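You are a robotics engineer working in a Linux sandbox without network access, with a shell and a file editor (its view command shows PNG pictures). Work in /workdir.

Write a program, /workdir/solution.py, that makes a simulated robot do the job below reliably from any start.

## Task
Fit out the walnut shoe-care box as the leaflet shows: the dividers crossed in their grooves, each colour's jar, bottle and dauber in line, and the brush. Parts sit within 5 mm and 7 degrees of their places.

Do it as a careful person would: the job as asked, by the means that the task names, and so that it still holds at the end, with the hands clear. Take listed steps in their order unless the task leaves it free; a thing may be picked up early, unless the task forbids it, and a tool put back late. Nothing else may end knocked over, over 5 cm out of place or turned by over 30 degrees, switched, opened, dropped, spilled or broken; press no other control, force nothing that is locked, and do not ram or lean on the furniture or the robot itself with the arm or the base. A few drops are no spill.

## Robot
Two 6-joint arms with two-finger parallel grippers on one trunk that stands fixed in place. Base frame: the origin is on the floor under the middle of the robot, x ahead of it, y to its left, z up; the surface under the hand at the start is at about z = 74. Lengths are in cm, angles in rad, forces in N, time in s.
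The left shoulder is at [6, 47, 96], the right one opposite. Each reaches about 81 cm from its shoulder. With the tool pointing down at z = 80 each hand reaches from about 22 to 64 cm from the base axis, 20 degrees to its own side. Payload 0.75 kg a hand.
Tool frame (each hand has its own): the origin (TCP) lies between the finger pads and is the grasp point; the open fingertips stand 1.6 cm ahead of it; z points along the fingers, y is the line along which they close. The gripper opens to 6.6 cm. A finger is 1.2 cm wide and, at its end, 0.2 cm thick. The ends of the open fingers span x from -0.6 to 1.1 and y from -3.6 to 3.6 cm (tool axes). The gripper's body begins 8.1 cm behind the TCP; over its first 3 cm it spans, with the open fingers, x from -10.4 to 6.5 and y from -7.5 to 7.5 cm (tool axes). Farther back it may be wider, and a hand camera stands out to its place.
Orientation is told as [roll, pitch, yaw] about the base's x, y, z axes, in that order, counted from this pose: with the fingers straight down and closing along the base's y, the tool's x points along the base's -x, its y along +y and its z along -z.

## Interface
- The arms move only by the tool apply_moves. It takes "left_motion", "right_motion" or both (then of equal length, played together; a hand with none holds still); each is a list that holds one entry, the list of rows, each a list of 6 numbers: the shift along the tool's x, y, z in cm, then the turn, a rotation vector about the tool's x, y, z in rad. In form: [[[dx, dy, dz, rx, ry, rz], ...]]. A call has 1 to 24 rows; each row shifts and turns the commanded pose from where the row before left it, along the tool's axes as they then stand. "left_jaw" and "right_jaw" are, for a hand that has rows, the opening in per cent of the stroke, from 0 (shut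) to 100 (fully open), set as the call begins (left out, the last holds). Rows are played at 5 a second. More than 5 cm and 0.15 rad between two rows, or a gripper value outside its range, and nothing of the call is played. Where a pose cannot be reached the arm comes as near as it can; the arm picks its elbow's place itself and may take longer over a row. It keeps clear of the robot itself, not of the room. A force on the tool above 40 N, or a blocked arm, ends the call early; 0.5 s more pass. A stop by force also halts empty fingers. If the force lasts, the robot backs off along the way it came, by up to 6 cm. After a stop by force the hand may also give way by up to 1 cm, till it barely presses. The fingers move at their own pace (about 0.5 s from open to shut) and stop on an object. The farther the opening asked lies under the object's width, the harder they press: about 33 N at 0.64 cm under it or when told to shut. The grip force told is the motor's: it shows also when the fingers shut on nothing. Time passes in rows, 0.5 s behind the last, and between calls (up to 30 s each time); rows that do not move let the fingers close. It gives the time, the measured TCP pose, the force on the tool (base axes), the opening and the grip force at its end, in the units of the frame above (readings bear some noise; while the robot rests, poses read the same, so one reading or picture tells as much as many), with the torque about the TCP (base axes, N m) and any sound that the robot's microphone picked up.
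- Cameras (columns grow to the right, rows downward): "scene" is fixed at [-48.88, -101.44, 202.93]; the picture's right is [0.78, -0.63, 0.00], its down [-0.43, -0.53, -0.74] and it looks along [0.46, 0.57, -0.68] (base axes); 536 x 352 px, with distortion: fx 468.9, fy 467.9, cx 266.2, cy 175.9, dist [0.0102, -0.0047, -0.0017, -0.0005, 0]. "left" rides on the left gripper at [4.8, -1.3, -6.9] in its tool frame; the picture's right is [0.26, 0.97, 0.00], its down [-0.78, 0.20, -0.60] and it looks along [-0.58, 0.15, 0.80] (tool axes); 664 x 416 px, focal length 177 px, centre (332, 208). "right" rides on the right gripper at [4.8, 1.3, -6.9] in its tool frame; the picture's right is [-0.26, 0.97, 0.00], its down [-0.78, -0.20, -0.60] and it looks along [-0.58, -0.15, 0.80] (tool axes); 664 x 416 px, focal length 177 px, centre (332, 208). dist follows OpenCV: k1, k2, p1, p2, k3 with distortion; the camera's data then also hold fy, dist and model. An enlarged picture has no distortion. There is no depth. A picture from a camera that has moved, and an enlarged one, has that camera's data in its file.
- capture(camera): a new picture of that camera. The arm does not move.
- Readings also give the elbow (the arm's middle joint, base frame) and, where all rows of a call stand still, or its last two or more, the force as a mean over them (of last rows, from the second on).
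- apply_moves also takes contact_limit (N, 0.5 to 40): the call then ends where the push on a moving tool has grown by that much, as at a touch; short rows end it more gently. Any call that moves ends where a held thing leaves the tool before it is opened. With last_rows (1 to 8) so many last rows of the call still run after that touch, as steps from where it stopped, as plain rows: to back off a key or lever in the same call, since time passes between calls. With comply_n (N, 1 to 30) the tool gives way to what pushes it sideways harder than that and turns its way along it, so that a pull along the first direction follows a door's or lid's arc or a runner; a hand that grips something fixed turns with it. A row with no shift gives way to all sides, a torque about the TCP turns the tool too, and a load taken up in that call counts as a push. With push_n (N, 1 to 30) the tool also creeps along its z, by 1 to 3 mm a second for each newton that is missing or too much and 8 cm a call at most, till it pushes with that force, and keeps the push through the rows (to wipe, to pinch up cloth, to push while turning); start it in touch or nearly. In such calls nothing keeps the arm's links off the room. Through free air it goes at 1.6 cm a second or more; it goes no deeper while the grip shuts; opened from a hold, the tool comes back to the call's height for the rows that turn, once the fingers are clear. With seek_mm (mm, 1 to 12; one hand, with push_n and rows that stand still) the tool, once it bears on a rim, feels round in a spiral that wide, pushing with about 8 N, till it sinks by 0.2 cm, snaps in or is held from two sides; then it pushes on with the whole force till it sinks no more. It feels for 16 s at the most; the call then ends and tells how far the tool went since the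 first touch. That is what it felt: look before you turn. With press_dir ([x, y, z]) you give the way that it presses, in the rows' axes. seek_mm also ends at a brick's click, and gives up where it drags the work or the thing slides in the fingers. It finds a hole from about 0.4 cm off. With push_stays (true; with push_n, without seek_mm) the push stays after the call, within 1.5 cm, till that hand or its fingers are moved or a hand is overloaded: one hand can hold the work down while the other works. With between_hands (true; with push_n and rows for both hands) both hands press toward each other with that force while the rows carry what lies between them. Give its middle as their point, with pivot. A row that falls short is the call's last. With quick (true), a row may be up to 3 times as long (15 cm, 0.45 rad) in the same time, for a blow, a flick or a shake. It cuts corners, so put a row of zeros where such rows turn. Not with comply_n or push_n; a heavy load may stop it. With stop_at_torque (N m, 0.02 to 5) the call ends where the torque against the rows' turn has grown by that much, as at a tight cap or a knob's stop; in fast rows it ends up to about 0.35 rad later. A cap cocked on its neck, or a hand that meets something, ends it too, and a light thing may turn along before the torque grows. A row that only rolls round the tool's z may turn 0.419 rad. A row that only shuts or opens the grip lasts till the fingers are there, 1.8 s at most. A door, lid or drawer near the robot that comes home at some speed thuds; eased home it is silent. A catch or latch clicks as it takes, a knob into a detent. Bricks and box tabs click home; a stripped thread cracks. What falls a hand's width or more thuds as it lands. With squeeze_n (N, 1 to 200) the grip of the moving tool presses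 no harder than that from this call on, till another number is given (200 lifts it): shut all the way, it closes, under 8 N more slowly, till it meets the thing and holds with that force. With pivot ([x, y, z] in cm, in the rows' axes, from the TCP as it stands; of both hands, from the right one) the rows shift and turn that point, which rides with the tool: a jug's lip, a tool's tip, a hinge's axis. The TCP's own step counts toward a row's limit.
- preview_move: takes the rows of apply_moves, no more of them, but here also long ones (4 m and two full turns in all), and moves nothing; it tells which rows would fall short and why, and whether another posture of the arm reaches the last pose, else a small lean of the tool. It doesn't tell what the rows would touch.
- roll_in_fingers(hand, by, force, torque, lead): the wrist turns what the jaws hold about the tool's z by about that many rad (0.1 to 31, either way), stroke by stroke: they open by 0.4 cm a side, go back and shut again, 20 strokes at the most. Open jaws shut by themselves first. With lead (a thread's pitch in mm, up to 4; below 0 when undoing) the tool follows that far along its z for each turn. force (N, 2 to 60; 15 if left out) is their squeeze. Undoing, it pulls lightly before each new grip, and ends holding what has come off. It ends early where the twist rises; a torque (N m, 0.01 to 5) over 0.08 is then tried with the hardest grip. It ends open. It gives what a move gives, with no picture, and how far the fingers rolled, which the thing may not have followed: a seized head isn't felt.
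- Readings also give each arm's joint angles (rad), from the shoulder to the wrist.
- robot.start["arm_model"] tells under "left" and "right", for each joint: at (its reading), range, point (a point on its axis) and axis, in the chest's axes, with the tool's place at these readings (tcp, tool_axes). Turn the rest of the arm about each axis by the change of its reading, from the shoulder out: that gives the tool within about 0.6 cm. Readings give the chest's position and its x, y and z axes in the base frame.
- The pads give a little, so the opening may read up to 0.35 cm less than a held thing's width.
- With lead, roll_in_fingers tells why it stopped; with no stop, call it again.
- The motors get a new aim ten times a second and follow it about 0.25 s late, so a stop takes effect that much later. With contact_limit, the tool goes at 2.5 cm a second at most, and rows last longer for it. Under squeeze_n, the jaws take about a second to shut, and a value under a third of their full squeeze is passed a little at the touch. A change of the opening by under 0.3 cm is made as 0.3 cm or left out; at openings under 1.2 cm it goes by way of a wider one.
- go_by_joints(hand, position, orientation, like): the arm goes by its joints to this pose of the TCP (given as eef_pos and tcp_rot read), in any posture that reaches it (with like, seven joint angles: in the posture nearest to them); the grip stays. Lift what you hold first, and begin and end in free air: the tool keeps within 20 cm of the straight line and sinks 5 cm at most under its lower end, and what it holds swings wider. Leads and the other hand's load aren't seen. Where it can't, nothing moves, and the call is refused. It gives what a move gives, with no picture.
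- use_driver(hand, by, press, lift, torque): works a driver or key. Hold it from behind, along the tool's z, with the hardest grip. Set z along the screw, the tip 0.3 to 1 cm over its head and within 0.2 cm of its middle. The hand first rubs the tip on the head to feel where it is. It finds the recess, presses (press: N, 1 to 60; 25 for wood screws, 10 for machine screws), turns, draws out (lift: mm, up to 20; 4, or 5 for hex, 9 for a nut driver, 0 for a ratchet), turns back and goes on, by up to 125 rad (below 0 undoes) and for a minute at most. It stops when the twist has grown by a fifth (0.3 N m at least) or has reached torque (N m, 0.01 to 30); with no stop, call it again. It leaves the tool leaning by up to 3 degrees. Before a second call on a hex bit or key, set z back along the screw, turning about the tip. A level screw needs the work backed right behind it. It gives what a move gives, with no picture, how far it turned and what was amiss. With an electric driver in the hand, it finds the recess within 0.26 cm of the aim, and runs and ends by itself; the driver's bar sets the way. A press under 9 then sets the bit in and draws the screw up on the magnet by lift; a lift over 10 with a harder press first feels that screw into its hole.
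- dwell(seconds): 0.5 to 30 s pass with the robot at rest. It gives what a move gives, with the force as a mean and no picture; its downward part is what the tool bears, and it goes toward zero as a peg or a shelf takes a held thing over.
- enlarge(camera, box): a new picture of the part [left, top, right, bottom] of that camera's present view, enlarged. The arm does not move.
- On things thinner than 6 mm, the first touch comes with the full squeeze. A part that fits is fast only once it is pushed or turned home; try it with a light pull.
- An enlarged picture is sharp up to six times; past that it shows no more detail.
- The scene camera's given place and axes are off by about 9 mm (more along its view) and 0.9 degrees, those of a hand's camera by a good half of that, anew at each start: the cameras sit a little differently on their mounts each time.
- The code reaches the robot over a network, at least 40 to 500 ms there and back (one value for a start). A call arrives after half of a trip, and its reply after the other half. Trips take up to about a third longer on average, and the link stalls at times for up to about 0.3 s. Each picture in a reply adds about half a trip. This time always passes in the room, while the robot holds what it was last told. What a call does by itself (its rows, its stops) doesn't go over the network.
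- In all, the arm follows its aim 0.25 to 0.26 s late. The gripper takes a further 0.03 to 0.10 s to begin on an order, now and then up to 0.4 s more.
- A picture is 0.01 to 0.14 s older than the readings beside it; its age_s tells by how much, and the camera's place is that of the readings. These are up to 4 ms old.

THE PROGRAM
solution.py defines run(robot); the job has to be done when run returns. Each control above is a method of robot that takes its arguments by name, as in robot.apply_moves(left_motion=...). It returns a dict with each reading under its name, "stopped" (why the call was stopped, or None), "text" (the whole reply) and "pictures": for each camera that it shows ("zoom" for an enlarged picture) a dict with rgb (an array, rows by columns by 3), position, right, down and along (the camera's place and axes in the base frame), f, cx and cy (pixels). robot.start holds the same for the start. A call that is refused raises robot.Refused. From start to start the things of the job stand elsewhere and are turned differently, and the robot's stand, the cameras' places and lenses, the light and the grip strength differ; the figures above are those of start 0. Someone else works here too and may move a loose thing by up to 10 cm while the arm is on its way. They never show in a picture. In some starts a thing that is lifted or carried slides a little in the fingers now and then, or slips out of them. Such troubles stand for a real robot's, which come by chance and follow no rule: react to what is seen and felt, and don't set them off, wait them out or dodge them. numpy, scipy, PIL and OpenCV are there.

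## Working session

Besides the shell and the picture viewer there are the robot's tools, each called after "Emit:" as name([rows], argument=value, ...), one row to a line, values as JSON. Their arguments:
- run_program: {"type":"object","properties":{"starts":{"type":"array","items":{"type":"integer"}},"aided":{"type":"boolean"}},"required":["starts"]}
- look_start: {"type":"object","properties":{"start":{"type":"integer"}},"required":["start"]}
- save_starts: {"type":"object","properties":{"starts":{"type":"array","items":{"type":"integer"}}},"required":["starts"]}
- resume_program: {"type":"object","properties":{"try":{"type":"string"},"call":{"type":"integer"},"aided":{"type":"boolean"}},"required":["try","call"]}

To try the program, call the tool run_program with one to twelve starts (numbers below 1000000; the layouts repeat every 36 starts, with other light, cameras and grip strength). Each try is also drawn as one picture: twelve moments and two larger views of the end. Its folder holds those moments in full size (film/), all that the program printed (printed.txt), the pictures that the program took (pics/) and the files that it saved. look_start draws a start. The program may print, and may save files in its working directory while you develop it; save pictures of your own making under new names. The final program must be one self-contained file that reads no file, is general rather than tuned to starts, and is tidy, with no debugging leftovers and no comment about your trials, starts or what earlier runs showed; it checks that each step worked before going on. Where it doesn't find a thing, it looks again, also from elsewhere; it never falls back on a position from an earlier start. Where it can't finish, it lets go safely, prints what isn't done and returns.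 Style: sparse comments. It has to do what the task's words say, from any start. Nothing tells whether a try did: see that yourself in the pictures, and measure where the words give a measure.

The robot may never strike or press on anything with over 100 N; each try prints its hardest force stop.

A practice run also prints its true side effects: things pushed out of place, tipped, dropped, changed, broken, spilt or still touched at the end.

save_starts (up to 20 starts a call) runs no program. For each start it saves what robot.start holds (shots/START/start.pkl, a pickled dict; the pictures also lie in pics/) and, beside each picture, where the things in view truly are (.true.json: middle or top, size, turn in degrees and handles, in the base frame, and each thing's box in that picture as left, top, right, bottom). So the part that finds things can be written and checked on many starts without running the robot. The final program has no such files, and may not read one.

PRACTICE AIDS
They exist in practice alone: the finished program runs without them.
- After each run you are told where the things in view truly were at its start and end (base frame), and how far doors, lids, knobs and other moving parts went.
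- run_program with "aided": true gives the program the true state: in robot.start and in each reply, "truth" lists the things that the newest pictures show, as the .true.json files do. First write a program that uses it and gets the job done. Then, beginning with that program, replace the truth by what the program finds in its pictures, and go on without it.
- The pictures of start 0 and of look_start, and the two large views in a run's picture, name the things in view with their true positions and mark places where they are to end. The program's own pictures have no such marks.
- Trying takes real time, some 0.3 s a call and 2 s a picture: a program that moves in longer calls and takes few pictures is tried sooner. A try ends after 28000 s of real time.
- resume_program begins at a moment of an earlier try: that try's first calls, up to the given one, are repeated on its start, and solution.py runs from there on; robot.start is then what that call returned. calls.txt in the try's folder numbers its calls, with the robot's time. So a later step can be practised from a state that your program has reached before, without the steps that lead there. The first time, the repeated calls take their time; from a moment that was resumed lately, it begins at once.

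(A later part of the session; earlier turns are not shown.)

Emit:
run_program(starts=[2440,2442,2441,2435], aided=true)

```text
start 2440: the program ran to its end; ended at 634 s after 248 calls; force stops 0; side effects: none; picture: runs/065_start2440/film.png
truly, at the start (base frame, cm): walnut shoe-care box middle [41.5, -7.0, 76.2], turned -91.0 degrees; long divider middle [27.0, -1.4, 76.5], turned -91.0 degrees; short divider middle [28.1, -27.3, 76.5], turned 12.0 degrees; short divider middle [29.0, -31.4, 76.5], turned 12.0 degrees; short divider middle [29.9, -35.5, 76.5], turned 12.0 degrees; black polish jar middle [55.0, -5.7, 76.6], turned 64.0 degrees; black tint bottle middle [49.5, 16.3, 78.2], turned 79.0 degrees; black dauber middle [54.4, -41.0, 79.8], turned -90.0 degrees; brown polish jar middle [39.7, 23.8, 76.6], turned -101.0 degrees; brown tint bottle middle [38.6, 15.6, 78.2], turned 179.0 degrees; brown dauber middle [46.0, -41.0, 79.8], turned -90.0 degrees; red polish jar middle [56.2, 10.1, 76.6], turned -91.0 degrees; red tint bottle middle [59.7, 31.6, 78.2], turned -85.0 degrees; red dauber middle [41.8, -41.0, 79.8], turned -90.0 degrees; blue polish jar middle [29.1, 15.1, 76.6], turned -166.0 degrees; blue tint bottle middle [57.1, 3.0, 78.2], turned 151.0 degrees
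truly, at the end (base frame, cm): walnut shoe-care box middle [42.3, -3.5, 76.2], turned -90.0 degrees; long divider middle [41.2, -0.7, 76.7], turned -90.0 degrees; short divider middle [41.3, 5.1, 76.7], turned 180.0 degrees; short divider middle [41.2, -6.6, 76.7], turned 180.0 degrees; short divider middle [41.3, -0.7, 76.7], turned 179.0 degrees; black polish jar middle [55.0, -5.7, 76.6], turned 64.0 degrees; black tint bottle middle [49.5, 16.3, 78.2], turned 79.0 degrees; black dauber middle [54.4, -41.0, 79.8], turned -90.0 degrees; brown polish jar middle [39.7, 23.8, 76.6], turned -101.0 degrees; brown tint bottle middle [38.6, 15.6, 78.2], turned 179.0 degrees; brown dauber middle [46.0, -41.0, 79.8], turned -90.0 degrees; red polish jar middle [56.2, 10.1, 76.6], turned -91.0 degrees; red tint bottle middle [59.7, 31.6, 78.2], turned -85.0 degrees; red dauber middle [41.8, -41.0, 79.8], turned -90.0 degrees; blue polish jar middle [29.1, 15.1, 76.6], turned -166.0 degrees; blue tint bottle middle [57.1, 3.0, 78.2], turned 151.0 degrees

start 2442: the program ran to its end; ended at 687 s after 281 calls; force stops 0; side effects: none; picture: runs/065_start2442/film.png
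truly, at the start (base frame, cm): walnut shoe-care box middle [41.9, -12.5, 76.2], turned -89.0 degrees; long divider middle [26.4, -14.8, 76.5], turned -91.0 degrees; short divider middle [36.3, -32.9, 76.5], turned -26.0 degrees; short divider middle [34.5, -36.7, 76.5], turned -26.0 degrees; short divider middle [32.6, -40.4, 76.5], turned -26.0 degrees; black polish jar middle [47.2, 11.1, 76.6], turned -132.0 degrees; black tint bottle middle [55.2, -2.4, 78.2], turned -87.0 degrees; black dauber middle [60.9, -39.2, 79.8], turned -65.0 degrees; brown polish jar middle [24.6, 3.4, 76.6], turned -22.0 degrees; brown tint bottle middle [55.4, 13.5, 78.2], turned -40.0 degrees; brown dauber middle [53.3, -42.8, 79.8], turned -65.0 degrees; red polish jar middle [55.3, 5.4, 76.6], turned -50.0 degrees; red tint bottle middle [28.9, 14.3, 78.2], turned 179.0 degrees; red dauber middle [49.5, -44.6, 79.8], turned -65.0 degrees; blue polish jar middle [36.8, 10.0, 76.6], turned -67.0 degrees; blue tint bottle middle [60.7, -16.5, 78.2], turned 81.0 degrees
truly, at the end (base frame, cm): walnut shoe-care box middle [42.0, -12.5, 76.2], turned -89.0 degrees; long divider middle [40.9, -9.8, 76.7], turned 91.0 degrees; short divider middle [40.8, -3.9, 76.7], turned 1.0 degrees; short divider middle [40.9, -15.6, 76.7], turned 1.0 degrees; short divider middle [40.9, -9.7, 76.7], turned 1.0 degrees; black polish jar middle [47.2, 11.1, 76.6], turned -132.0 degrees; black tint bottle middle [55.2, -2.4, 78.2], turned -87.0 degrees; black dauber middle [60.9, -39.2, 79.8], turned -65.0 degrees; brown polish jar middle [24.6, 3.4, 76.6], turned -22.0 degrees; brown tint bottle middle [55.4, 13.5, 78.2], turned -40.0 degrees; brown dauber middle [53.3, -42.8, 79.8], turned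 -65.0 degrees; red polish jar middle [55.3, 5.4, 76.6], turned -50.0 degrees; red tint bottle middle [28.9, 14.3, 78.2], turned 179.0 degrees; red dauber middle [49.5, -44.6, 79.8], turned -65.0 degrees; blue polish jar middle [36.8, 10.0, 76.6], turned -67.0 degrees; blue tint bottle middle [60.7, -16.5, 78.2], turned 81.0 degrees

start 2441: the program ran to its end; ended at 2050 s after 600 calls; force stops 0; side effects: valet long on the floor; picture: runs/065_start2441/film.png
truly, at the start (base frame, cm): walnut shoe-care box middle [51.5, 1.8, 76.2], turned -90.0 degrees; long divider middle [36.5, 1.4, 76.5], turned -105.0 degrees; short divider middle [41.7, -22.3, 76.5], turned -5.0 degrees; short divider middle [41.3, -26.5, 76.5], turned -5.0 degrees; short divider middle [41.0, -30.7, 76.5], turned -5.0 degrees; black polish jar middle [73.8, 32.1, 76.6], turned 17.0 degrees; black tint bottle middle [38.9, 23.5, 78.2], turned -109.0 degrees; black dauber middle [66.5, -27.9, 79.8], turned -96.0 degrees; brown polish jar middle [49.3, 34.0, 76.6], turned -9.0 degrees; brown tint bottle middle [60.0, 31.2, 78.2], turned -109.0 degrees; brown dauber middle [58.2, -27.0, 79.8], turned -96.0 degrees; red polish jar middle [64.8, -4.8, 76.6], turned 105.0 degrees; red tint bottle middle [61.2, 23.5, 78.2], turned -68.0 degrees; red dauber middle [54.0, -26.6, 79.8], turned -96.0 degrees; blue polish jar middle [50.2, 26.1, 76.6], turned 157.0 degrees; blue tint bottle middle [65.3, 15.5, 78.2], turned 55.0 degrees
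truly, at the end (base frame, cm): walnut shoe-care box middle [51.5, 1.8, 76.2], turned -90.0 degrees; long divider middle [33.4, 18.9, 0.3], turned 13.0 degrees; short divider middle [41.6, -22.3, 76.5], turned -4.0 degrees; short divider middle [50.4, -4.4, 79.0], turned 92.0 degrees; short divider middle [41.0, -30.7, 76.5], turned -4.0 degrees; black polish jar middle [73.8, 32.1, 76.6], turned 17.0 degrees; black tint bottle middle [38.9, 23.5, 78.2], turned -109.0 degrees; black dauber middle [66.5, -27.9, 79.8], turned -96.0 degrees; brown polish jar middle [49.3, 34.0, 76.6], turned -9.0 degrees; brown tint bottle middle [60.0, 31.2, 78.2], turned -109.0 degrees; brown dauber middle [58.2, -27.0, 79.8], turned -96.0 degrees; red polish jar middle [64.8, -4.8, 76.6], turned 105.0 degrees; red tint bottle middle [61.2, 23.5, 78.2], turned -68.0 degrees; red dauber middle [54.0, -26.6, 79.8], turned -96.0 degrees; blue polish jar middle [50.2, 26.1, 76.6], turned 157.0 degrees; blue tint bottle middle [65.3, 15.5, 78.2], turned 55.0 degrees

start 2435: the program ran to its end; ended at 849 s after 358 calls; force stops 0; side effects: none; picture: runs/065_start2435/film.png
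truly, at the start (base frame, cm): walnut shoe-care box middle [52.1, 1.1, 76.2], turned -89.0 degrees; long divider middle [38.4, -1.0, 76.5], turned -85.0 degrees; short divider middle [43.3, -18.1, 76.5], turned -4.0 degrees; short divider middle [43.0, -22.3, 76.5], turned -4.0 degrees; short divider middle [42.7, -26.5, 76.5], turned -4.0 degrees; black polish jar middle [54.3, 22.3, 76.6], turned 153.0 degrees; black tint bottle middle [41.8, 30.5, 78.2], turned -90.0 degrees; black dauber middle [68.0, -27.4, 79.8], turned -82.0 degrees; brown polish jar middle [36.3, 20.7, 76.6], turned 57.0 degrees; brown tint bottle middle [65.4, 34.1, 78.2], turned 47.0 degrees; brown dauber middle [59.7, -28.5, 79.8], turned -82.0 degrees; red polish jar middle [66.4, 23.8, 76.6], turned -67.0 degrees; red tint bottle middle [51.2, 35.5, 78.2], turned -99.0 degrees; red dauber middle [55.5, -29.1, 79.8], turned -82.0 degrees; blue polish jar middle [44.6, 23.1, 76.6], turned -63.0 degrees; blue tint bottle middle [64.0, 14.8, 78.2], turned -176.0 degrees
truly, at the end (base frame, cm): walnut shoe-care box middle [52.9, 0.8, 76.2], turned -90.0 degrees; long divider middle [51.8, 3.5, 76.7], turned -90.0 degrees; short divider middle [51.8, -2.3, 76.7], turned 0.0 degrees; short divider middle [51.7, 9.4, 76.7], turned 0.0 degrees; short divider middle [51.8, 3.6, 76.7], turned 0.0 degrees; black polish jar middle [54.3, 22.3, 76.6], turned 153.0 degrees; black tint bottle middle [41.8, 30.5, 78.2], turned -90.0 degrees; black dauber middle [68.0, -27.4, 79.8], turned -82.0 degrees; brown polish jar middle [36.3, 20.7, 76.6], turned 57.0 degrees; brown tint bottle middle [65.4, 34.1, 78.2], turned 47.0 degrees; brown dauber middle [59.7, -28.5, 79.8], turned -82.0 degrees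; red polish jar middle [66.4, 23.8, 76.6], turned -67.0 degrees; red tint bottle middle [51.2, 35.5, 78.2], turned -99.0 degrees; red dauber middle [55.5, -29.1, 79.8], turned -82.0 degrees; blue polish jar middle [44.6, 23.1, 76.6], turned -63.0 degrees; blue tint bottle middle [64.0, 14.8, 78.2], turned -176.0 degrees
```

```bash
cd /workdir && grep -nE "DROP|MISHAP|drag|spare|Not in|true |Trace" runs/065_start2441/log.txt | cut -c1-260 | head -80; echo; grep -nE "DROP|MISHAP|drag|spare|Not in|Trace" runs/064_start2441/log.txt | cut -c1-200 | head -30
```

```text
62:DROP long divider 0.2 [41.2  7.5 78.2]
64:MISHAP dropped opening 3.91 [41.8 10.2 80.2]
72:   true before [('long ', [42.2, 7.5, 74.7], -90.0, 106), ('short', [41.7, -22.3, 76.5], -5.0, 0), ('short', [41.3, -26.5, 76.5], -5.0, 0), ('short', [41.0, -30.7, 76.5], -5.0, 0)]
76:  drag long divider left cost 14.7 [42.1  7.4 74.7] [-3. -3.  0.] 4 True
80:   dragged [-0.7   0.03 -0.1   0.01  0.02  0.  ] [-2.2, 6.5, 9.5]
88:   true after [('long ', [39.6, 4.8, 74.7], -90.0, 106), ('short', [41.7, -22.3, 76.5], -5.0, 0), ('short', [41.3, -26.5, 76.5], -5.0, 0), ('short', [41.0, -30.7, 76.5], -5.0, 0)]
89:  pick long divider left lean 10 cost 14.1  spare
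105:MISHAP stopped in row 2 (left hand): the held thing left the tool; the commanded pose is now the measured one opening 2.3 [39.5 -9.8 91. ]
399:Not in place: long divider, short divider, short divider, short divider, black jar, brown jar, red jar, blue jar, black bottle, brown bottle, red bottle, blue bottle, black dauber, brown dauber, red dauber, blue dauber, brush

62:DROP long divider 0.2 [41.2  7.4 78.1]
64:MISHAP dropped opening 3.87 [41.6 10.1 79.9]
76:  drag long divider left cost 19.1 [41.8  7.3 74.8] [-3.  2.  0.] 4 True
80:   dragged [-0.37  0.48 -0.11  0.01  0.02  0.01] [4.4, -4.7, 1.9]
89:  pick long divider left lean -10 cost 30.4  spare
96:MISHAP the fingers missed the long divider opening 0.0 [39.4 18.6 77.1]
97:  pick long divider left lean -10 cost 33.6  spare
104:MISHAP the fingers missed the long divider opening 0.0 [39.4 18.5 77. ]
112:  pick long divider left lean 0 cost 31.3  spare
119:MISHAP the fingers missed the long divider opening 0.0 [39.2 19.4 76.9]
120:  pick long divider left lean 0 cost 35.0  spare
127:MISHAP the fingers missed the long divider opening 0.0 [39.3 20.2 76.8]
135:  pick long divider left lean -10 cost 20.7  spare
175:DROP short divider 0.2 [41.1 -4.2 78.4]
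177:MISHAP dropped opening 3.82 [41.9 -7.2 80.2]
225:  drag short divider right cost 13.1 [40.2 -4.3 74.2] [-2.  1.  0.] 3 False
229:   dragged [-0.74 -0.15 -0.07 -0.01  0.01 -0.  ] [-1.7, -5.6, 6.8]
238:  pick short divider right lean 10 cost 14.8  spare
245:MISHAP the fingers missed the short divider opening 0.0 [38.5 -4.1 76.6]
246:  pick short divider left lean 10 cost 14.8  spare
253:MISHAP the fingers missed the short divider opening 0.0 [38.9 -0.3 76.6]
265:  drag short divider right cost 13.8 [41.  -3.2 74.3] [-3.   1.1  0. ] 4 False
269:   dragged [-0.71  0.1  -0.04 -0.    0.02  0.  ] [-0.6, -5.4, 7.1]
278:  pick short divider right lean 10 cost 14.0  spare
312:Not in place: black jar, brown jar, red jar, blue jar, black bottle, brown bottle, red bottle, blue bottle, black dauber, brown dauber, red dauber, blue dauber, brush
```

View /workdir/runs/065_start2441/film.png

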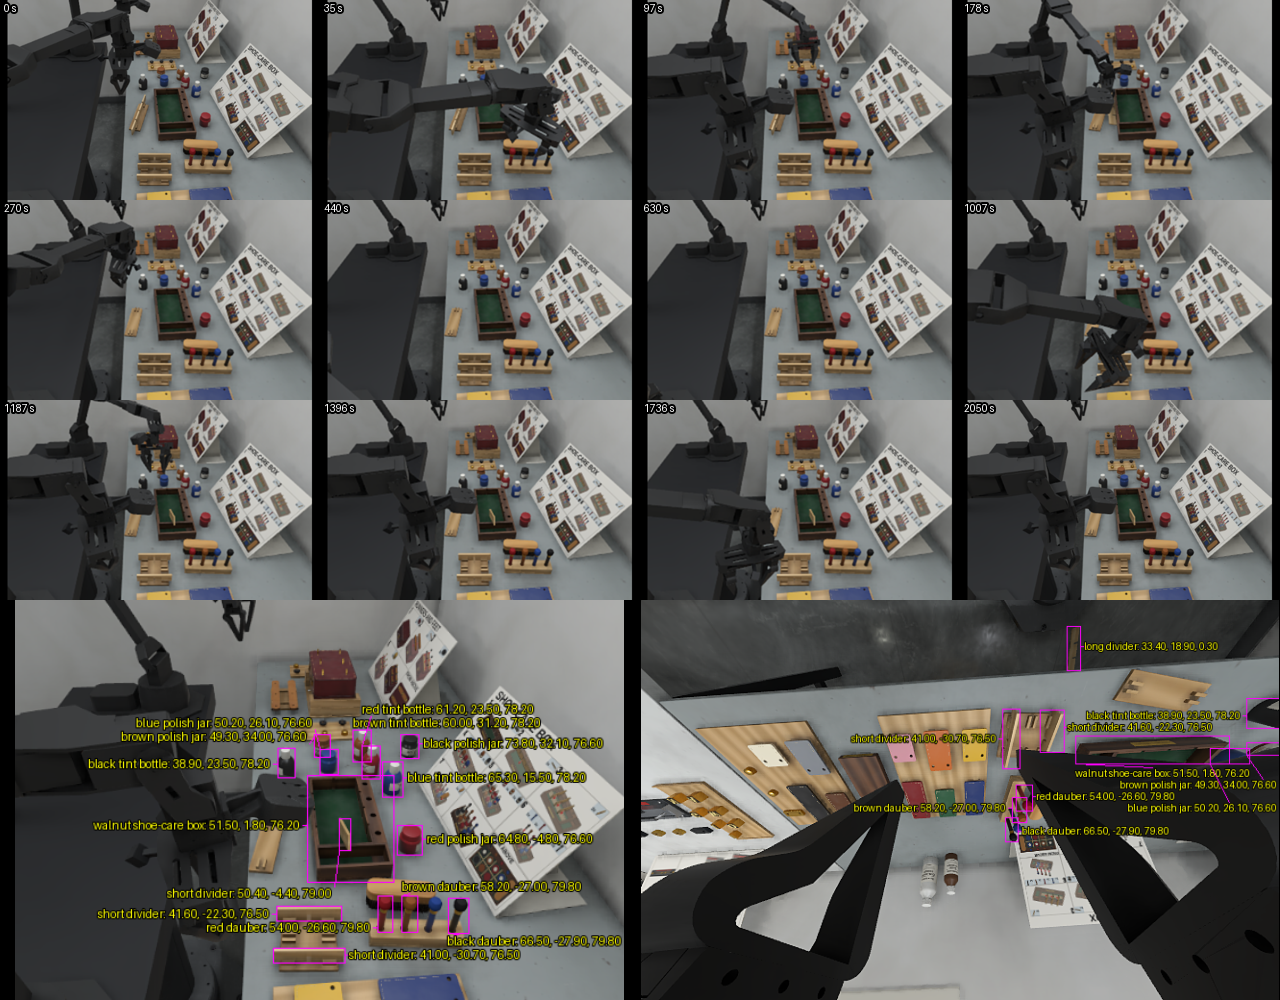

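```bash
cd /workdir && sed -n 60,125p runs/065_start2441/log.txt | cut -c1-220; echo ...; grep -nE "pick|search|lost|found" runs/065_start2441/log.txt | cut -c1-200 | sed -n 1,60p
```

```text
   [call 59 picture 22]
   lifted [0.52, 0.52] 96 [-0.044 -0.029  0.043  0.008 -0.009  0.002]
DROP long divider 0.2 [41.2  7.5 78.2]
Recovering: dropped.
MISHAP dropped opening 3.91 [41.8 10.2 80.2]
   [call 68 picture 23]
   box fit 0.71 0.65 805 [-0.017  0.027  0.014 -0.001  0.001 -0.001]
   [call 70 picture 24]
   box fit 0.67 0.64 637 [ 0.001 -0.003  0.005 -0.    -0.001 -0.001]
   [call 73 picture 25]
   box fit 0.78 0.76 602 [ 0.041  0.005 -0.003 -0.     0.     0.   ]
   find long divider 28 1.74 0 [42.07  7.4  74.72 -0.   -0.97 -0.25]
   true before [('long ', [42.2, 7.5, 74.7], -90.0, 106), ('short', [41.7, -22.3, 76.5], -5.0, 0), ('short', [41.3, -26.5, 76.5], -5.0, 0), ('short', [41.0, -30.7, 76.5], -5.0, 0)]
   [call 75 picture 26]
   box fit 0.77 0.74 343 [ 0.026 -0.015 -0.036 -0.001 -0.     0.   ]
  confirm long divider left score 0.66 off [ 0.01  0.02  0.02 -0.    0.03  0.  ]
  drag long divider left cost 14.7 [42.1  7.4 74.7] [-3. -3.  0.] 4 True
   pressed 0.0 [-0.18  0.17 -0.21  0.01  0.01 -0.  ] [1.9, -0.8, 3.1]
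   pressed 0.4 [-0.28  0.21 -0.13  0.01  0.01  0.  ] [1.9, -1.3, 9.3]
   pressed 0.8 [-0.32  0.25 -0.13  0.01  0.01  0.  ] [-0.3, 1.7, 10.0]
   dragged [-0.7   0.03 -0.1   0.01  0.02  0.  ] [-2.2, 6.5, 9.5]
   [call 83 picture 27]
   box fit 0.72 0.7 877 [ 0.007  0.034  0.032 -0.001  0.    -0.001]
   [call 85 picture 28]
   box fit 0.69 0.68 529 [ 0.018 -0.012 -0.019  0.    -0.001 -0.002]
   [call 88 picture 29]
   box fit 0.76 0.72 732 [ 0.005 -0.009 -0.016 -0.     0.     0.   ]
   find long divider 28 1.89 0 [39.43  4.63 74.78  0.    0.97 -0.25]
   true after [('long ', [39.6, 4.8, 74.7], -90.0, 106), ('short', [41.7, -22.3, 76.5], -5.0, 0), ('short', [41.3, -26.5, 76.5], -5.0, 0), ('short', [41.0, -30.7, 76.5], -5.0, 0)]
  pick long divider left lean 10 cost 14.1  spare
   [call 90 picture 30]
   box fit 0.67 0.58 451 [-0.008  0.013  0.008 -0.002 -0.    -0.   ]
  confirm long divider left score 0.7 off [ 0.03 -0.07 -0.28 -0.01 -0.03  0.  ]
   down [ 0.063 -0.025 -0.068 -0.002 -0.005  0.   ]
   opening 3.19 [ 0.013  0.025 -0.048  0.002 -0.001  0.008]
   [call 96 picture 31]
   lifted [0.65, 0.64] 319 [-0.006  0.028 -0.208  0.029  0.005 -0.009]
   [call 98 picture 32]
   held [0.68, 0.68] 320 [-0.006  0.043 -0.217  0.037  0.006 -0.011]
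   [call 101 picture 33]
  take long divider right score 0.58 off [-0.14  0.38  0.12  0.01  0.03 -0.  ] cost 15.1
   [call 103 picture 34]
  take long divider right score 0.64 off [-0.    0.19  0.08 -0.    0.   -0.01] cost 15.1
   STOP 105 stopped in row 2 (left hand): the held thing left the tool; the commanded pose is now the measured one
Recovering: stopped in row 2 (left hand): the held thing left the tool.
MISHAP stopped in row 2 (left hand): the held thing left the tool; the commanded pose is now the measured one opening 2.3 [39.5 -9.8 91. ]
   [call 114 picture 35]
   box fit 0.75 0.74 756 [ 0.053  0.028  0.038  0.001 -0.001 -0.001]
   [call 116 picture 36]
   box fit 0.76 0.7 188 [ 0.004  0.046 -0.018  0.002  0.    -0.001]
   [call 119 picture 37]
   box fit 0.71 0.68 708 [ 0.018 -0.041 -0.021  0.002  0.003 -0.002]
   find long divider 28 0.68 0 [33.83  1.72 74.92 -0.01  0.98  0.19]
   [call 122 picture 38]
   box fit 0.73 0.69 784 [-0.015  0.027 -0.036  0.001  0.001 -0.   ]
   find long divider 28 0.68 0 [33.82  1.68 74.75  0.03  0.99 -0.16]
   [call 124 picture 39]
   box fit 0.64 0.58 762 [-0.007 -0.021 -0.065  0.003  0.004 -0.003]
   find long divider 28 0.66 0 [33.82  1.71 74.89  0.01 -0.98  0.17]
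   [call 127 picture 40]
   box fit 0.59 0.55 186 [-0.025 -0.013 -0.045 -0.     0.002 -0.001]
   find long divider 28 0.59 0 [33.83  1.68 74.76 -0.03 -0.99 -0.16]
   [call 131 picture 41]
   box fit 0.73 0.71 878 [-0.017  0.01   0.036 -0.     0.001  0.   ]
   find long divider 28 0.76 0 [35.27  1.4  74.23 -0.01 -1.   -0.04]
   [call 133 picture 42]
...
54:  pick long divider left lean 16 cost 0.8  
89:  pick long divider left lean 10 cost 14.1  spare
237:  pick long divider right lean 32 cost 3.5  
```

```bash
cd /workdir && cat src/h_job.py
```

```text
# ---------------------------------------------------------------- the job

def skew(grasp):
    """How far the fingers are canted against the faces of a brush or a divider."""
    return abs(grasp[1, 1] * grasp[2, 1])


class Job:
    def __init__(self, robot):
        self.bench = Bench(robot)
        self.planner = Planner(self.bench)
        self.checked, self.detours = [], 0

    def close_on(self, arm, leg, goal):
        arm.grip(0)
        print("   opening", arm.opening, gap(arm.tool, goal).round(3))  # dbg
        if not -0.45 < arm.opening - leg.grips.width < 0.25 + skew(leg.grasp):
            self.planner.failures.append((arm.hand, goal))
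            raise Mishap("the fingers missed the %s" % leg.part.kind.name)

    def confirm(self, arm, part, turned):
        """Looks at a part from close by before it is touched, and gives its pose."""
        bench, kind = self.bench, part.kind
        shot = bench.shoot(arm)
        bench.check_box(shot)
        T = bench.where(part) @ turned
        score, seen = bench.measure_either(part, T, [shot], 0.3, 0.0 if T[2, 2] > 0.999 else 0.03)
        print("  confirm", kind.name, arm.hand, "score", round(score, 2), "off", gap(T, seen).round(2))  # dbg
        if score < (0.21 if kind.flat else 0.27) - 0.02 * (SEARCHES - part.searches):
            part.T = None
            raise Mishap("the %s isn't where it was" % kind.name)
        bench.put(part, seen)
        if not bench.roll_call(shot, part) or seen[:3, 2] @ T[:3, 2] < 0.9:
            raise Mishap("something has moved")
        return seen

    def pick(self, leg):
        bench, arm, part, kind = self.bench, leg.arm, leg.part, leg.part.kind
        bench.call(arm)
        arm.jaw, self.detours = OPEN, 0
        T = bench.where(part) @ leg.turns[0]
        tip = carry(T @ leg.grasp, (PAD, 0, TIP))[2]
        above = max(1.0, (carry(T, kind.balls[:, :3])[:, 2] + kind.balls[:, 3]).max() - tip) + 0.6
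        bench.travel(arm, arm.angles(shifted(T @ leg.grasp, (above + 2.5) * UP))[0])
        print("  pick", kind.name, arm.hand, "lean", round(math.degrees(math.asin(leg.grasp[0, 2]))), "cost", round(leg.cost, 1), "relay" * leg.relay, "spare" * (leg.seat is None))  # dbg
        seen = self.confirm(arm, part, leg.turns[0])
        goal = seen @ leg.grasp
        arm.jaw = min(OPEN, leg.grips.gape + (0.0 if kind.flat else 2.5) * skew(leg.grasp))
        goal = shifted(goal, max(0, TABLE + 0.05 - carry(goal, arm.balls[:, :3])[:, 2].min()) * UP)
        arm.glide(shifted(goal, above * UP))
        arm.settle(goal, CONTACT, 0.15)
        arm.descend(goal, CONTACT)
        grasp = inv(seen) @ arm.tool
        print("   down", gap(arm.tool, goal).round(3))  # dbg
        self.close_on(arm, leg, goal)
        grasp = grasp @ pose((0, carry(inv(grasp), carry(leg.grasp, CONTACT))[1], 0))
        arm.held, arm.grips = (part, grasp), leg.grips
        part.T, part.searches, part.vain = None, SEARCHES, []
        arm.glide(shifted(arm.tool, LIFT * UP), 1.2, False)
        self.see_held(arm, bench.shoot(arm), trim=False)

    def drag(self, leg):
        """Presses two fingertips on a lying divider, draws it along and looks where it has got to."""
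        bench, arm, part, planned = self.bench, leg.arm, leg.part, leg.part.last
        bench.call(arm)
        arm.jaw = SPREAD
        bench.travel(arm, arm.angles(shifted(leg.route[0], 5 * UP))[0])
        self.confirm(arm, part, np.eye(4))
        route, rack = shifted(leg.route, part.last - planned), bench.rack_under(part)
        shift = gap(route[0], route[-1])[:3]
        print("  drag", part.kind.name, arm.hand, "cost", round(leg.cost, 1), part.last.round(1), shift.round(1), len(route), rack is not None)  # dbg
        arm.glide(shifted(route[0], 0.8 * UP), 1.5)
        arm.settle(route[0], CONTACT, 0.15)
        part.T, part.vain = None, []
        part.searches, part.drags = SEARCHES, part.drags - 1
        for depth in (0.0, 0.4, 0.8):
            arm.glide(shifted(route[0], -depth * UP), 0.8, False)
            print("   pressed", depth, gap(arm.tool, route[0]).round(2), arm.reply[arm.hand + "_ft_force"])  # dbg
            if arm.reply[arm.hand + "_ft_force"][2] > 13:
                break
        arm.follow(arm.angles(shifted(route, -depth * UP))[0], 0.8, False)
        print("   dragged", gap(arm.tool, route[-1]).round(2), arm.reply[arm.hand + "_ft_force"])  # dbg
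        expected = part.last = part.last + shift
        bench.tow(rack, shift)
        arm.glide(shifted(arm.tool, 5 * UP), 1.0, False)
        if bench.locate(part):
            bench.tow(rack, part.last - expected)

    def hand_over(self, giver, leg):
        bench, taker, part = self.bench, leg.arm, leg.part
        bench.call(giver)
        bench.travel(giver, giver.angles(leg.seat.T @ giver.held[1])[0])
        self.see_held(giver, bench.shoot(giver))
        T = giver.load @ leg.turns[0]
        taker.jaw, bench.busy = OPEN, taker
        bench.travel(taker, taker.angles(backed(T @ leg.grasp, STAGE))[0])
        try:
            taker.jaw = leg.grips.gape
            for distance in (4.5, 2.0):
                taker.glide(backed(T @ leg.grasp, distance), 1.5)
                score, seen = bench.measure_either(part, T, [bench.shoot(taker)], 0.35, 0.03)
                print("  take", part.kind.name, taker.hand, "score", round(score, 2), "off", gap(T, seen).round(2), "cost", round(leg.cost, 1))  # dbg
                if score < 0.25 or seen[:3, 2] @ T[:3, 2] < 0.9:
                    giver.held = part, giver.held[1] if score < 0.25 else inv(seen) @ giver.tool
                    raise Mishap("the %s isn't held as it seemed" % part.kind.name)
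                T = seen
            taker.glide(T @ leg.grasp, 1.0)
            taker.settle(T @ leg.grasp, CONTACT)
            self.close_on(taker, leg, T @ leg.grasp)
        except Mishap:
            taker.grip(leg.grips.gape)
            taker.glide(backed(taker.tool, STAGE), 1.5, False)
            raise
        taker.held, taker.grips, giver.held = (part, leg.grasp), leg.grips, None
        giver.grip(min(OPEN, giver.opening + 1.2))
        giver.glide(backed(giver.tool, 6), 1.5, False)
        bench.call(taker)
        self.see_held(taker, bench.shoot(taker))

    def see_held(self, arm, shot, trim=True):
        """Measures how the part sits in the fingers, by a picture of either hand. Without trim, only a real slide counts."""
        (part, grasp), tool, T, own = arm.held, arm.tool, arm.load, shot.arm is arm
        cant = 0.15 * skew(grasp) * (not part.kind.round)
        blockers, fits = self.bench.things() + [(GRIPPER, tool)] * (not own), []
        for scale in (1, 4):
            shifts, turns = (0.2 * scale, 0.05, 0.2 * scale), (0.015 + cant * scale, 0.04 * scale, 0.012)
            if not own:
                shifts, turns = (0.12, 0, 0.12), (0, 0.04 * scale, 0)
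            freedom = loose(carry(tool, CONTACT), shifts, turns, tool[:3, :3])
            fits.append(fit([(shot, part.kind.shape, T)], freedom, blockers))
        slid = fits[1].score > fits[0].score + 0.05
        found = fits[int(slid)]
        print("   lifted" if not trim else "   held" if own else "   watched", [round(float(f.score), 2) for f in fits], found.count, gap(inv(tool) @ T, inv(tool) @ found.motion @ T).round(3))  # dbg
        if found.score > 0.2 and (trim or slid):
            arm.held = part, inv(found.motion @ T) @ tool

    def aim(self, leg, depth, watched):
        """Looks at the seat and at the part in the fingers, and hovers just over the seat. Gives the tool's pose that seats the part."""
        bench, arm = self.bench, leg.arm
        for _ in range(4):
            if watched:
                side = bench.watch(arm, arm.load[:3, 3] + UP)
                box_there = bench.check_box(side)
            shot = bench.shoot(arm)
            self.see_held(arm, shot)
            box = bench.check_box(shot)
            if watched:
                side.camera = box @ inv(box_there) @ side.camera
                self.see_held(arm, side)
            if not bench.roll_call(shot) and not leg.seat.boxed:
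                raise Mishap("something has moved")
            goal = (box @ leg.seat.T if leg.seat.boxed else leg.seat.T) @ leg.turns[1] @ arm.held[1]
            if np.linalg.norm(gap(arm.tool, goal)[3:]) < 0.1:
                arm.glide(shifted(goal, (depth + 0.5) * UP), 1.0)
                return goal
            self.approach(leg, depth)
        raise Mishap("the %s doesn't stay put in the fingers" % leg.part.kind.name)

    def approach(self, leg, depth):
        arm = leg.arm
        other = self.planner.onward(arm, leg.seat)
        if not np.isfinite(other.cost):
            raise Mishap("the %s can't be put down as it is held" % leg.part.kind.name)
        leg.turns = other.turns
        goal = self.bench.where(leg.seat) @ leg.turns[1] @ arm.held[1]
        self.bench.call(arm)
        self.bench.travel(arm, arm.angles(shifted(goal, (depth + 1.8) * UP))[0])

    def work_in(self, arm, goal, start, end, rows, sway):
        """Lowers the part from one height over its seat to another, swaying it lightly so that it finds its way."""
        part, grasp = arm.held
        foot = inv(grasp)[:3, 3]
        axes = (goal @ inv(grasp))[:2, :2]
        light = arm.nimble(arm.angles(goal)[0], foot)
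        sway = sway * np.array([1, 1, 0.0 if part.kind.round else 0.08])
        path = [arm.now]
        for k in range(1, rows + 1):
            wave = sway * np.sin(2 * np.pi * k / np.array([17, 7.3, 11.5])) * min(1, (rows - k) / 2)
            c = arm.angles(shifted(goal, (start + (end - start) * k / rows) * UP))[0]
            path.append(c + light @ np.r_[axes @ wave[:2], wave[2]])
        arm.track(np.array(path))
        print("   work", round(start, 1), round(end, 1), "left", round(arm.height(goal, CONTACT), 2), gap(arm.tool, goal).round(3))  # dbg
        return arm.height(goal, CONTACT)

    def insert(self, arm, goal, depth, attempt):
        """Works a divider or a dauber into its narrow seat, and tells whether it went home."""
        sway = (0.12, 0.18, 0.25)[attempt % 3]
        arm.settle(goal, inv(arm.held[1])[:3, 3], 0.06)
        print("   hover", gap(arm.tool, shifted(goal, (depth + 0.5) * UP)).round(3))  # dbg
        if (self.work_in(arm, goal, depth + 0.3, depth - 0.6, 20, sway) > depth - 0.2
                or self.work_in(arm, goal, depth - 0.6, depth - 1.1, 14, sway) > depth - 0.6):
            return False
        left = self.work_in(arm, goal, depth - 1.1, -0.3, 18, 0.08)
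        return left < 0.2 or left < 1.3 and self.work_in(arm, goal, -0.3, -0.7, 18, 0.15) < 0.2

    def lower(self, arm, goal, sway):
        arm.settle(goal, inv(arm.held[1])[:3, 3], 0.1)
        arm.glide(shifted(goal, -0.2 * UP), 0.8, False)
        print("   down", gap(arm.tool, goal).round(3))  # dbg
        return arm.height(goal, CONTACT) < 0.1 or self.work_in(arm, goal, -0.2, -0.6, 8, sway) < 1.0

    def place(self, leg):
        bench, arm, part, kind = self.bench, leg.arm, leg.part, leg.part.kind
        depth = RIM - FLOOR if leg.seat.boxed else 0.0
        self.approach(leg, depth)
        narrow = leg.seat.boxed and kind.size[1] < 3
        hidden = kind in DAUBERS and not -0.2 < -arm.held[1][2, 0] < 0.6
        for attempt in range(4):
            goal = self.aim(leg, depth, narrow and (hidden or attempt > 0))
            if self.insert(arm, goal, depth, attempt) if narrow else self.lower(arm, goal, 0.1 * leg.seat.boxed):
                break
            arm.glide(shifted(goal, (depth + 1.8) * UP), 1.0, False)
            bench.calibration.unsettle(0.1, 0.005)
        else:
            self.planner.failures.append((arm.hand, goal))
            self.planner.misses[arm, leg.seat] += 1
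            raise Mishap("the %s doesn't go down" % kind.name)
        bench.calibration.unsettle(0.05, 0.002)
        bench.put(part, bench.where(leg.seat) @ leg.turns[1])
        part.seat = None if leg.relay else leg.seat
        self.release(arm)
        shot, bench.just_found = bench.anchor(bench.shoot(arm)), False
        print("  placed", kind.name, gap(bench.where(part), bench.measure(part, bench.where(part), [shot], 0.25, 0.03)[1]).round(2))  # dbg
        if bench.measure(part, bench.where(part), [shot], 0.25, 0.03)[0] < 0.25:
            part.T = part.seat = None
        elif not leg.seat.boxed:
            bench.put(part, bench.measure(part, bench.where(part), [shot])[1])

    def release(self, arm):
        width, arm.held = arm.opening, None
        arm.grip(min(OPEN, width + 1.0))
        steps = np.array([shifted(arm.tool, rise * UP) for rise in np.arange(2.8, 7)])
        arm.glide(steps[np.minimum(self.bench.room(steps, gripper_balls(arm.side, OPEN))[0], 0.2).argmax()], 1.0, False)
        arm.jaw = OPEN
        arm.glide(shifted(arm.tool, 2.4 * UP), 2.0)

    def inspect(self, parts):
        """Checks seated parts from several sides; one that is out of place is taken as loose again."""
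        bench, shots = self.bench, []
        for _ in range(4):
            target = np.mean([bench.where(part)[:3, 3] for part in parts], 0)
            shots.append(bench.anchor(bench.view(target + 3 * UP, 16, shots)))
            if len(shots) > 1:
                found = [(part, *bench.measure(part, bench.where(part), shots, 0.2, 0.03)) for part in parts]
                for part, score, seen in found: print("  inspect", part.kind.name, round(score, 2), np.round(part.seat.offset(inv(bench.box) @ seen), 3))  # dbg
                found = [(part, score, seen) for part, score, seen in found if score < 0.3 or not part.seat.holds(inv(bench.box) @ seen)]
                parts = [part for part, _, _ in found]
                if not parts:
                    return True
        for part, score, seen in found:
            print("UNSEATED", part.kind.name)  # dbg
            bench.put(part, seen)
            part.seat, part.T = None, part.T if score >= 0.3 else None
        return False

    def abandon(self, arm):
        """Lays the held part down on a free spot, whichever way up."""
        bench, part, balls = self.bench, arm.held[0], arm.balls
        height = TABLE + (balls[:, 2] + balls[:, 3]).max() + 0.1
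        spots = grid(np.arange(bench.ground.front, 60, 3.0), np.arange(-36, 37, 3.0), np.arange(8) * np.pi / 4)
        tools = np.array([tool_pose((x, y, height), azimuth) for x, y, azimuth in spots])
        free, depth = bench.room(shifted(tools, 2 * UP), balls)
        goal = tools[(arm.strain(tools) + depth - 4 * free + 5 * ~bench.ground.bears(tools, balls[-len(part.kind.balls):])).argmin()]
        bench.call(arm)
        bench.travel(arm, arm.angles(shifted(goal, 2 * UP))[0])
        arm.glide(goal, 1.0, False)
        part.last = carry(arm.load, part.kind.middle)
        self.release(arm)

    def open_seats(self, step):
        return [seat for seat in step if not any(part.seat is seat for part in self.bench.parts)]

    def pass_on(self, arm, step):
        """Deals with a part that is in the hand with no leg under way."""
        part = arm.held[0]
        goals = [seat for seats in STEPS for seat in self.open_seats(seats) if seat.kind is part.kind]
        self.detours += 1
        leg = self.planner.go_on(arm, goals, goals[0] in step) if self.detours < 7 else Leg()
        if not np.isfinite(leg.cost):
            print("ABANDON", part.kind.name)  # dbg
            self.abandon(arm)
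        elif leg.arm is arm:
            self.place(leg)
        else:
            self.hand_over(arm, leg)

    def advance(self):
        """Takes the next step, and tells whether there was one left."""
        bench, planner = self.bench, self.planner
        step = next((step for step in STEPS if self.open_seats(step) or step not in self.checked), [])
        seats = self.open_seats(step)
        for arm in bench.arms:
            if arm.held:
                self.pass_on(arm, step)
                return True
        for part in bench.parts:
            if part.T is None and part.searches:
                bench.locate(part)
        if not step:
            return False
        if not seats:
            if self.inspect([part for part in bench.parts if part.seat in step or part.seat and part.kind.round and step is STEPS[-1]]):
                self.checked.append(step)
            return True
        leg = planner.next_leg(seats)
        if leg is None:
            doubtful = [part for part in bench.parts if part.searches and not part.seat and any(part.kind is seat.kind for seat in seats)]
            for part in doubtful:
                part.T = None
            return bool(doubtful)
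        try:
            (self.pick if leg.route is None else self.drag)(leg)
        except Mishap:
            leg.part.vain += [] if leg.arm.held else [leg.part.last]
            leg.part.T = leg.part.T if len(leg.part.vain) % 2 else None
            raise
        if leg.seat:
            self.place(leg)
        return True

    def recover(self, trouble):
        """Gets the busy arm clear and finds out what the hands still hold. Tells whether the work can go on."""
        bench, busy = self.bench, self.bench.busy
        if isinstance(trouble, Stopped):
            self.planner.failures.append((busy.hand, busy.tool))
        for arm in bench.arms:
            if arm.held:
                held, part = arm.held, arm.held[0]
                part.last, arm.held = carry(arm.load, part.kind.middle), None
                arm.grip(0)
                arm.held = held if arm.opening > arm.grips.width - 0.45 else None
        if busy.held:
            busy.glide(shifted(busy.tool, max(1.0, TABLE + RIM + 2 - busy.load[2, 3]) * UP), 1.0, False)
        elif busy.jaw < OPEN:
            self.release(busy)
        elif isinstance(trouble, Stopped):
            busy.glide(shifted(busy.tool, 3 * UP), 1.0, False)
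        return not isinstance(trouble, BoxMoved) or bench.relocate_box() or bench.relocate_box()

    def finish(self):
        """Empties the hands and takes them clear."""
        for arm in self.bench.arms:
            if arm.held:
                self.abandon(arm)
        for arm in self.bench.arms:
            self.bench.busy = arm
            self.bench.park(arm)
        return False

    def persist(self, step, turns):
        """Repeats a step, through mishaps, for as long as it has something to do."""
        trouble = None
        for _ in range(turns):
            try:
                if trouble and not self.recover(trouble):
                    return
                trouble = None
                if not step():
                    return
            except (Mishap, np.linalg.LinAlgError) as mishap:
                trouble = mishap
                print("Recovering: %s." % str(mishap).split(";")[0])
                print("MISHAP", trouble, "opening", self.bench.busy.opening, self.bench.busy.tool[:3, 3].round(1))  # dbg

    def run(self):
        self.persist(lambda: not self.bench.survey(), 3)
        if self.bench.ground:
            self.persist(self.advance, 120)
        else:
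            print("The box wasn't found.")
        self.persist(self.finish, 4)
        missing = [seat.kind.name for step in STEPS for seat in self.open_seats(step)]
        if missing:
            print("Not in place:", ", ".join(missing))
        else:
            print("The box is fitted out." if STEPS[-1] in self.checked else "The last check of the box is missing.")
```

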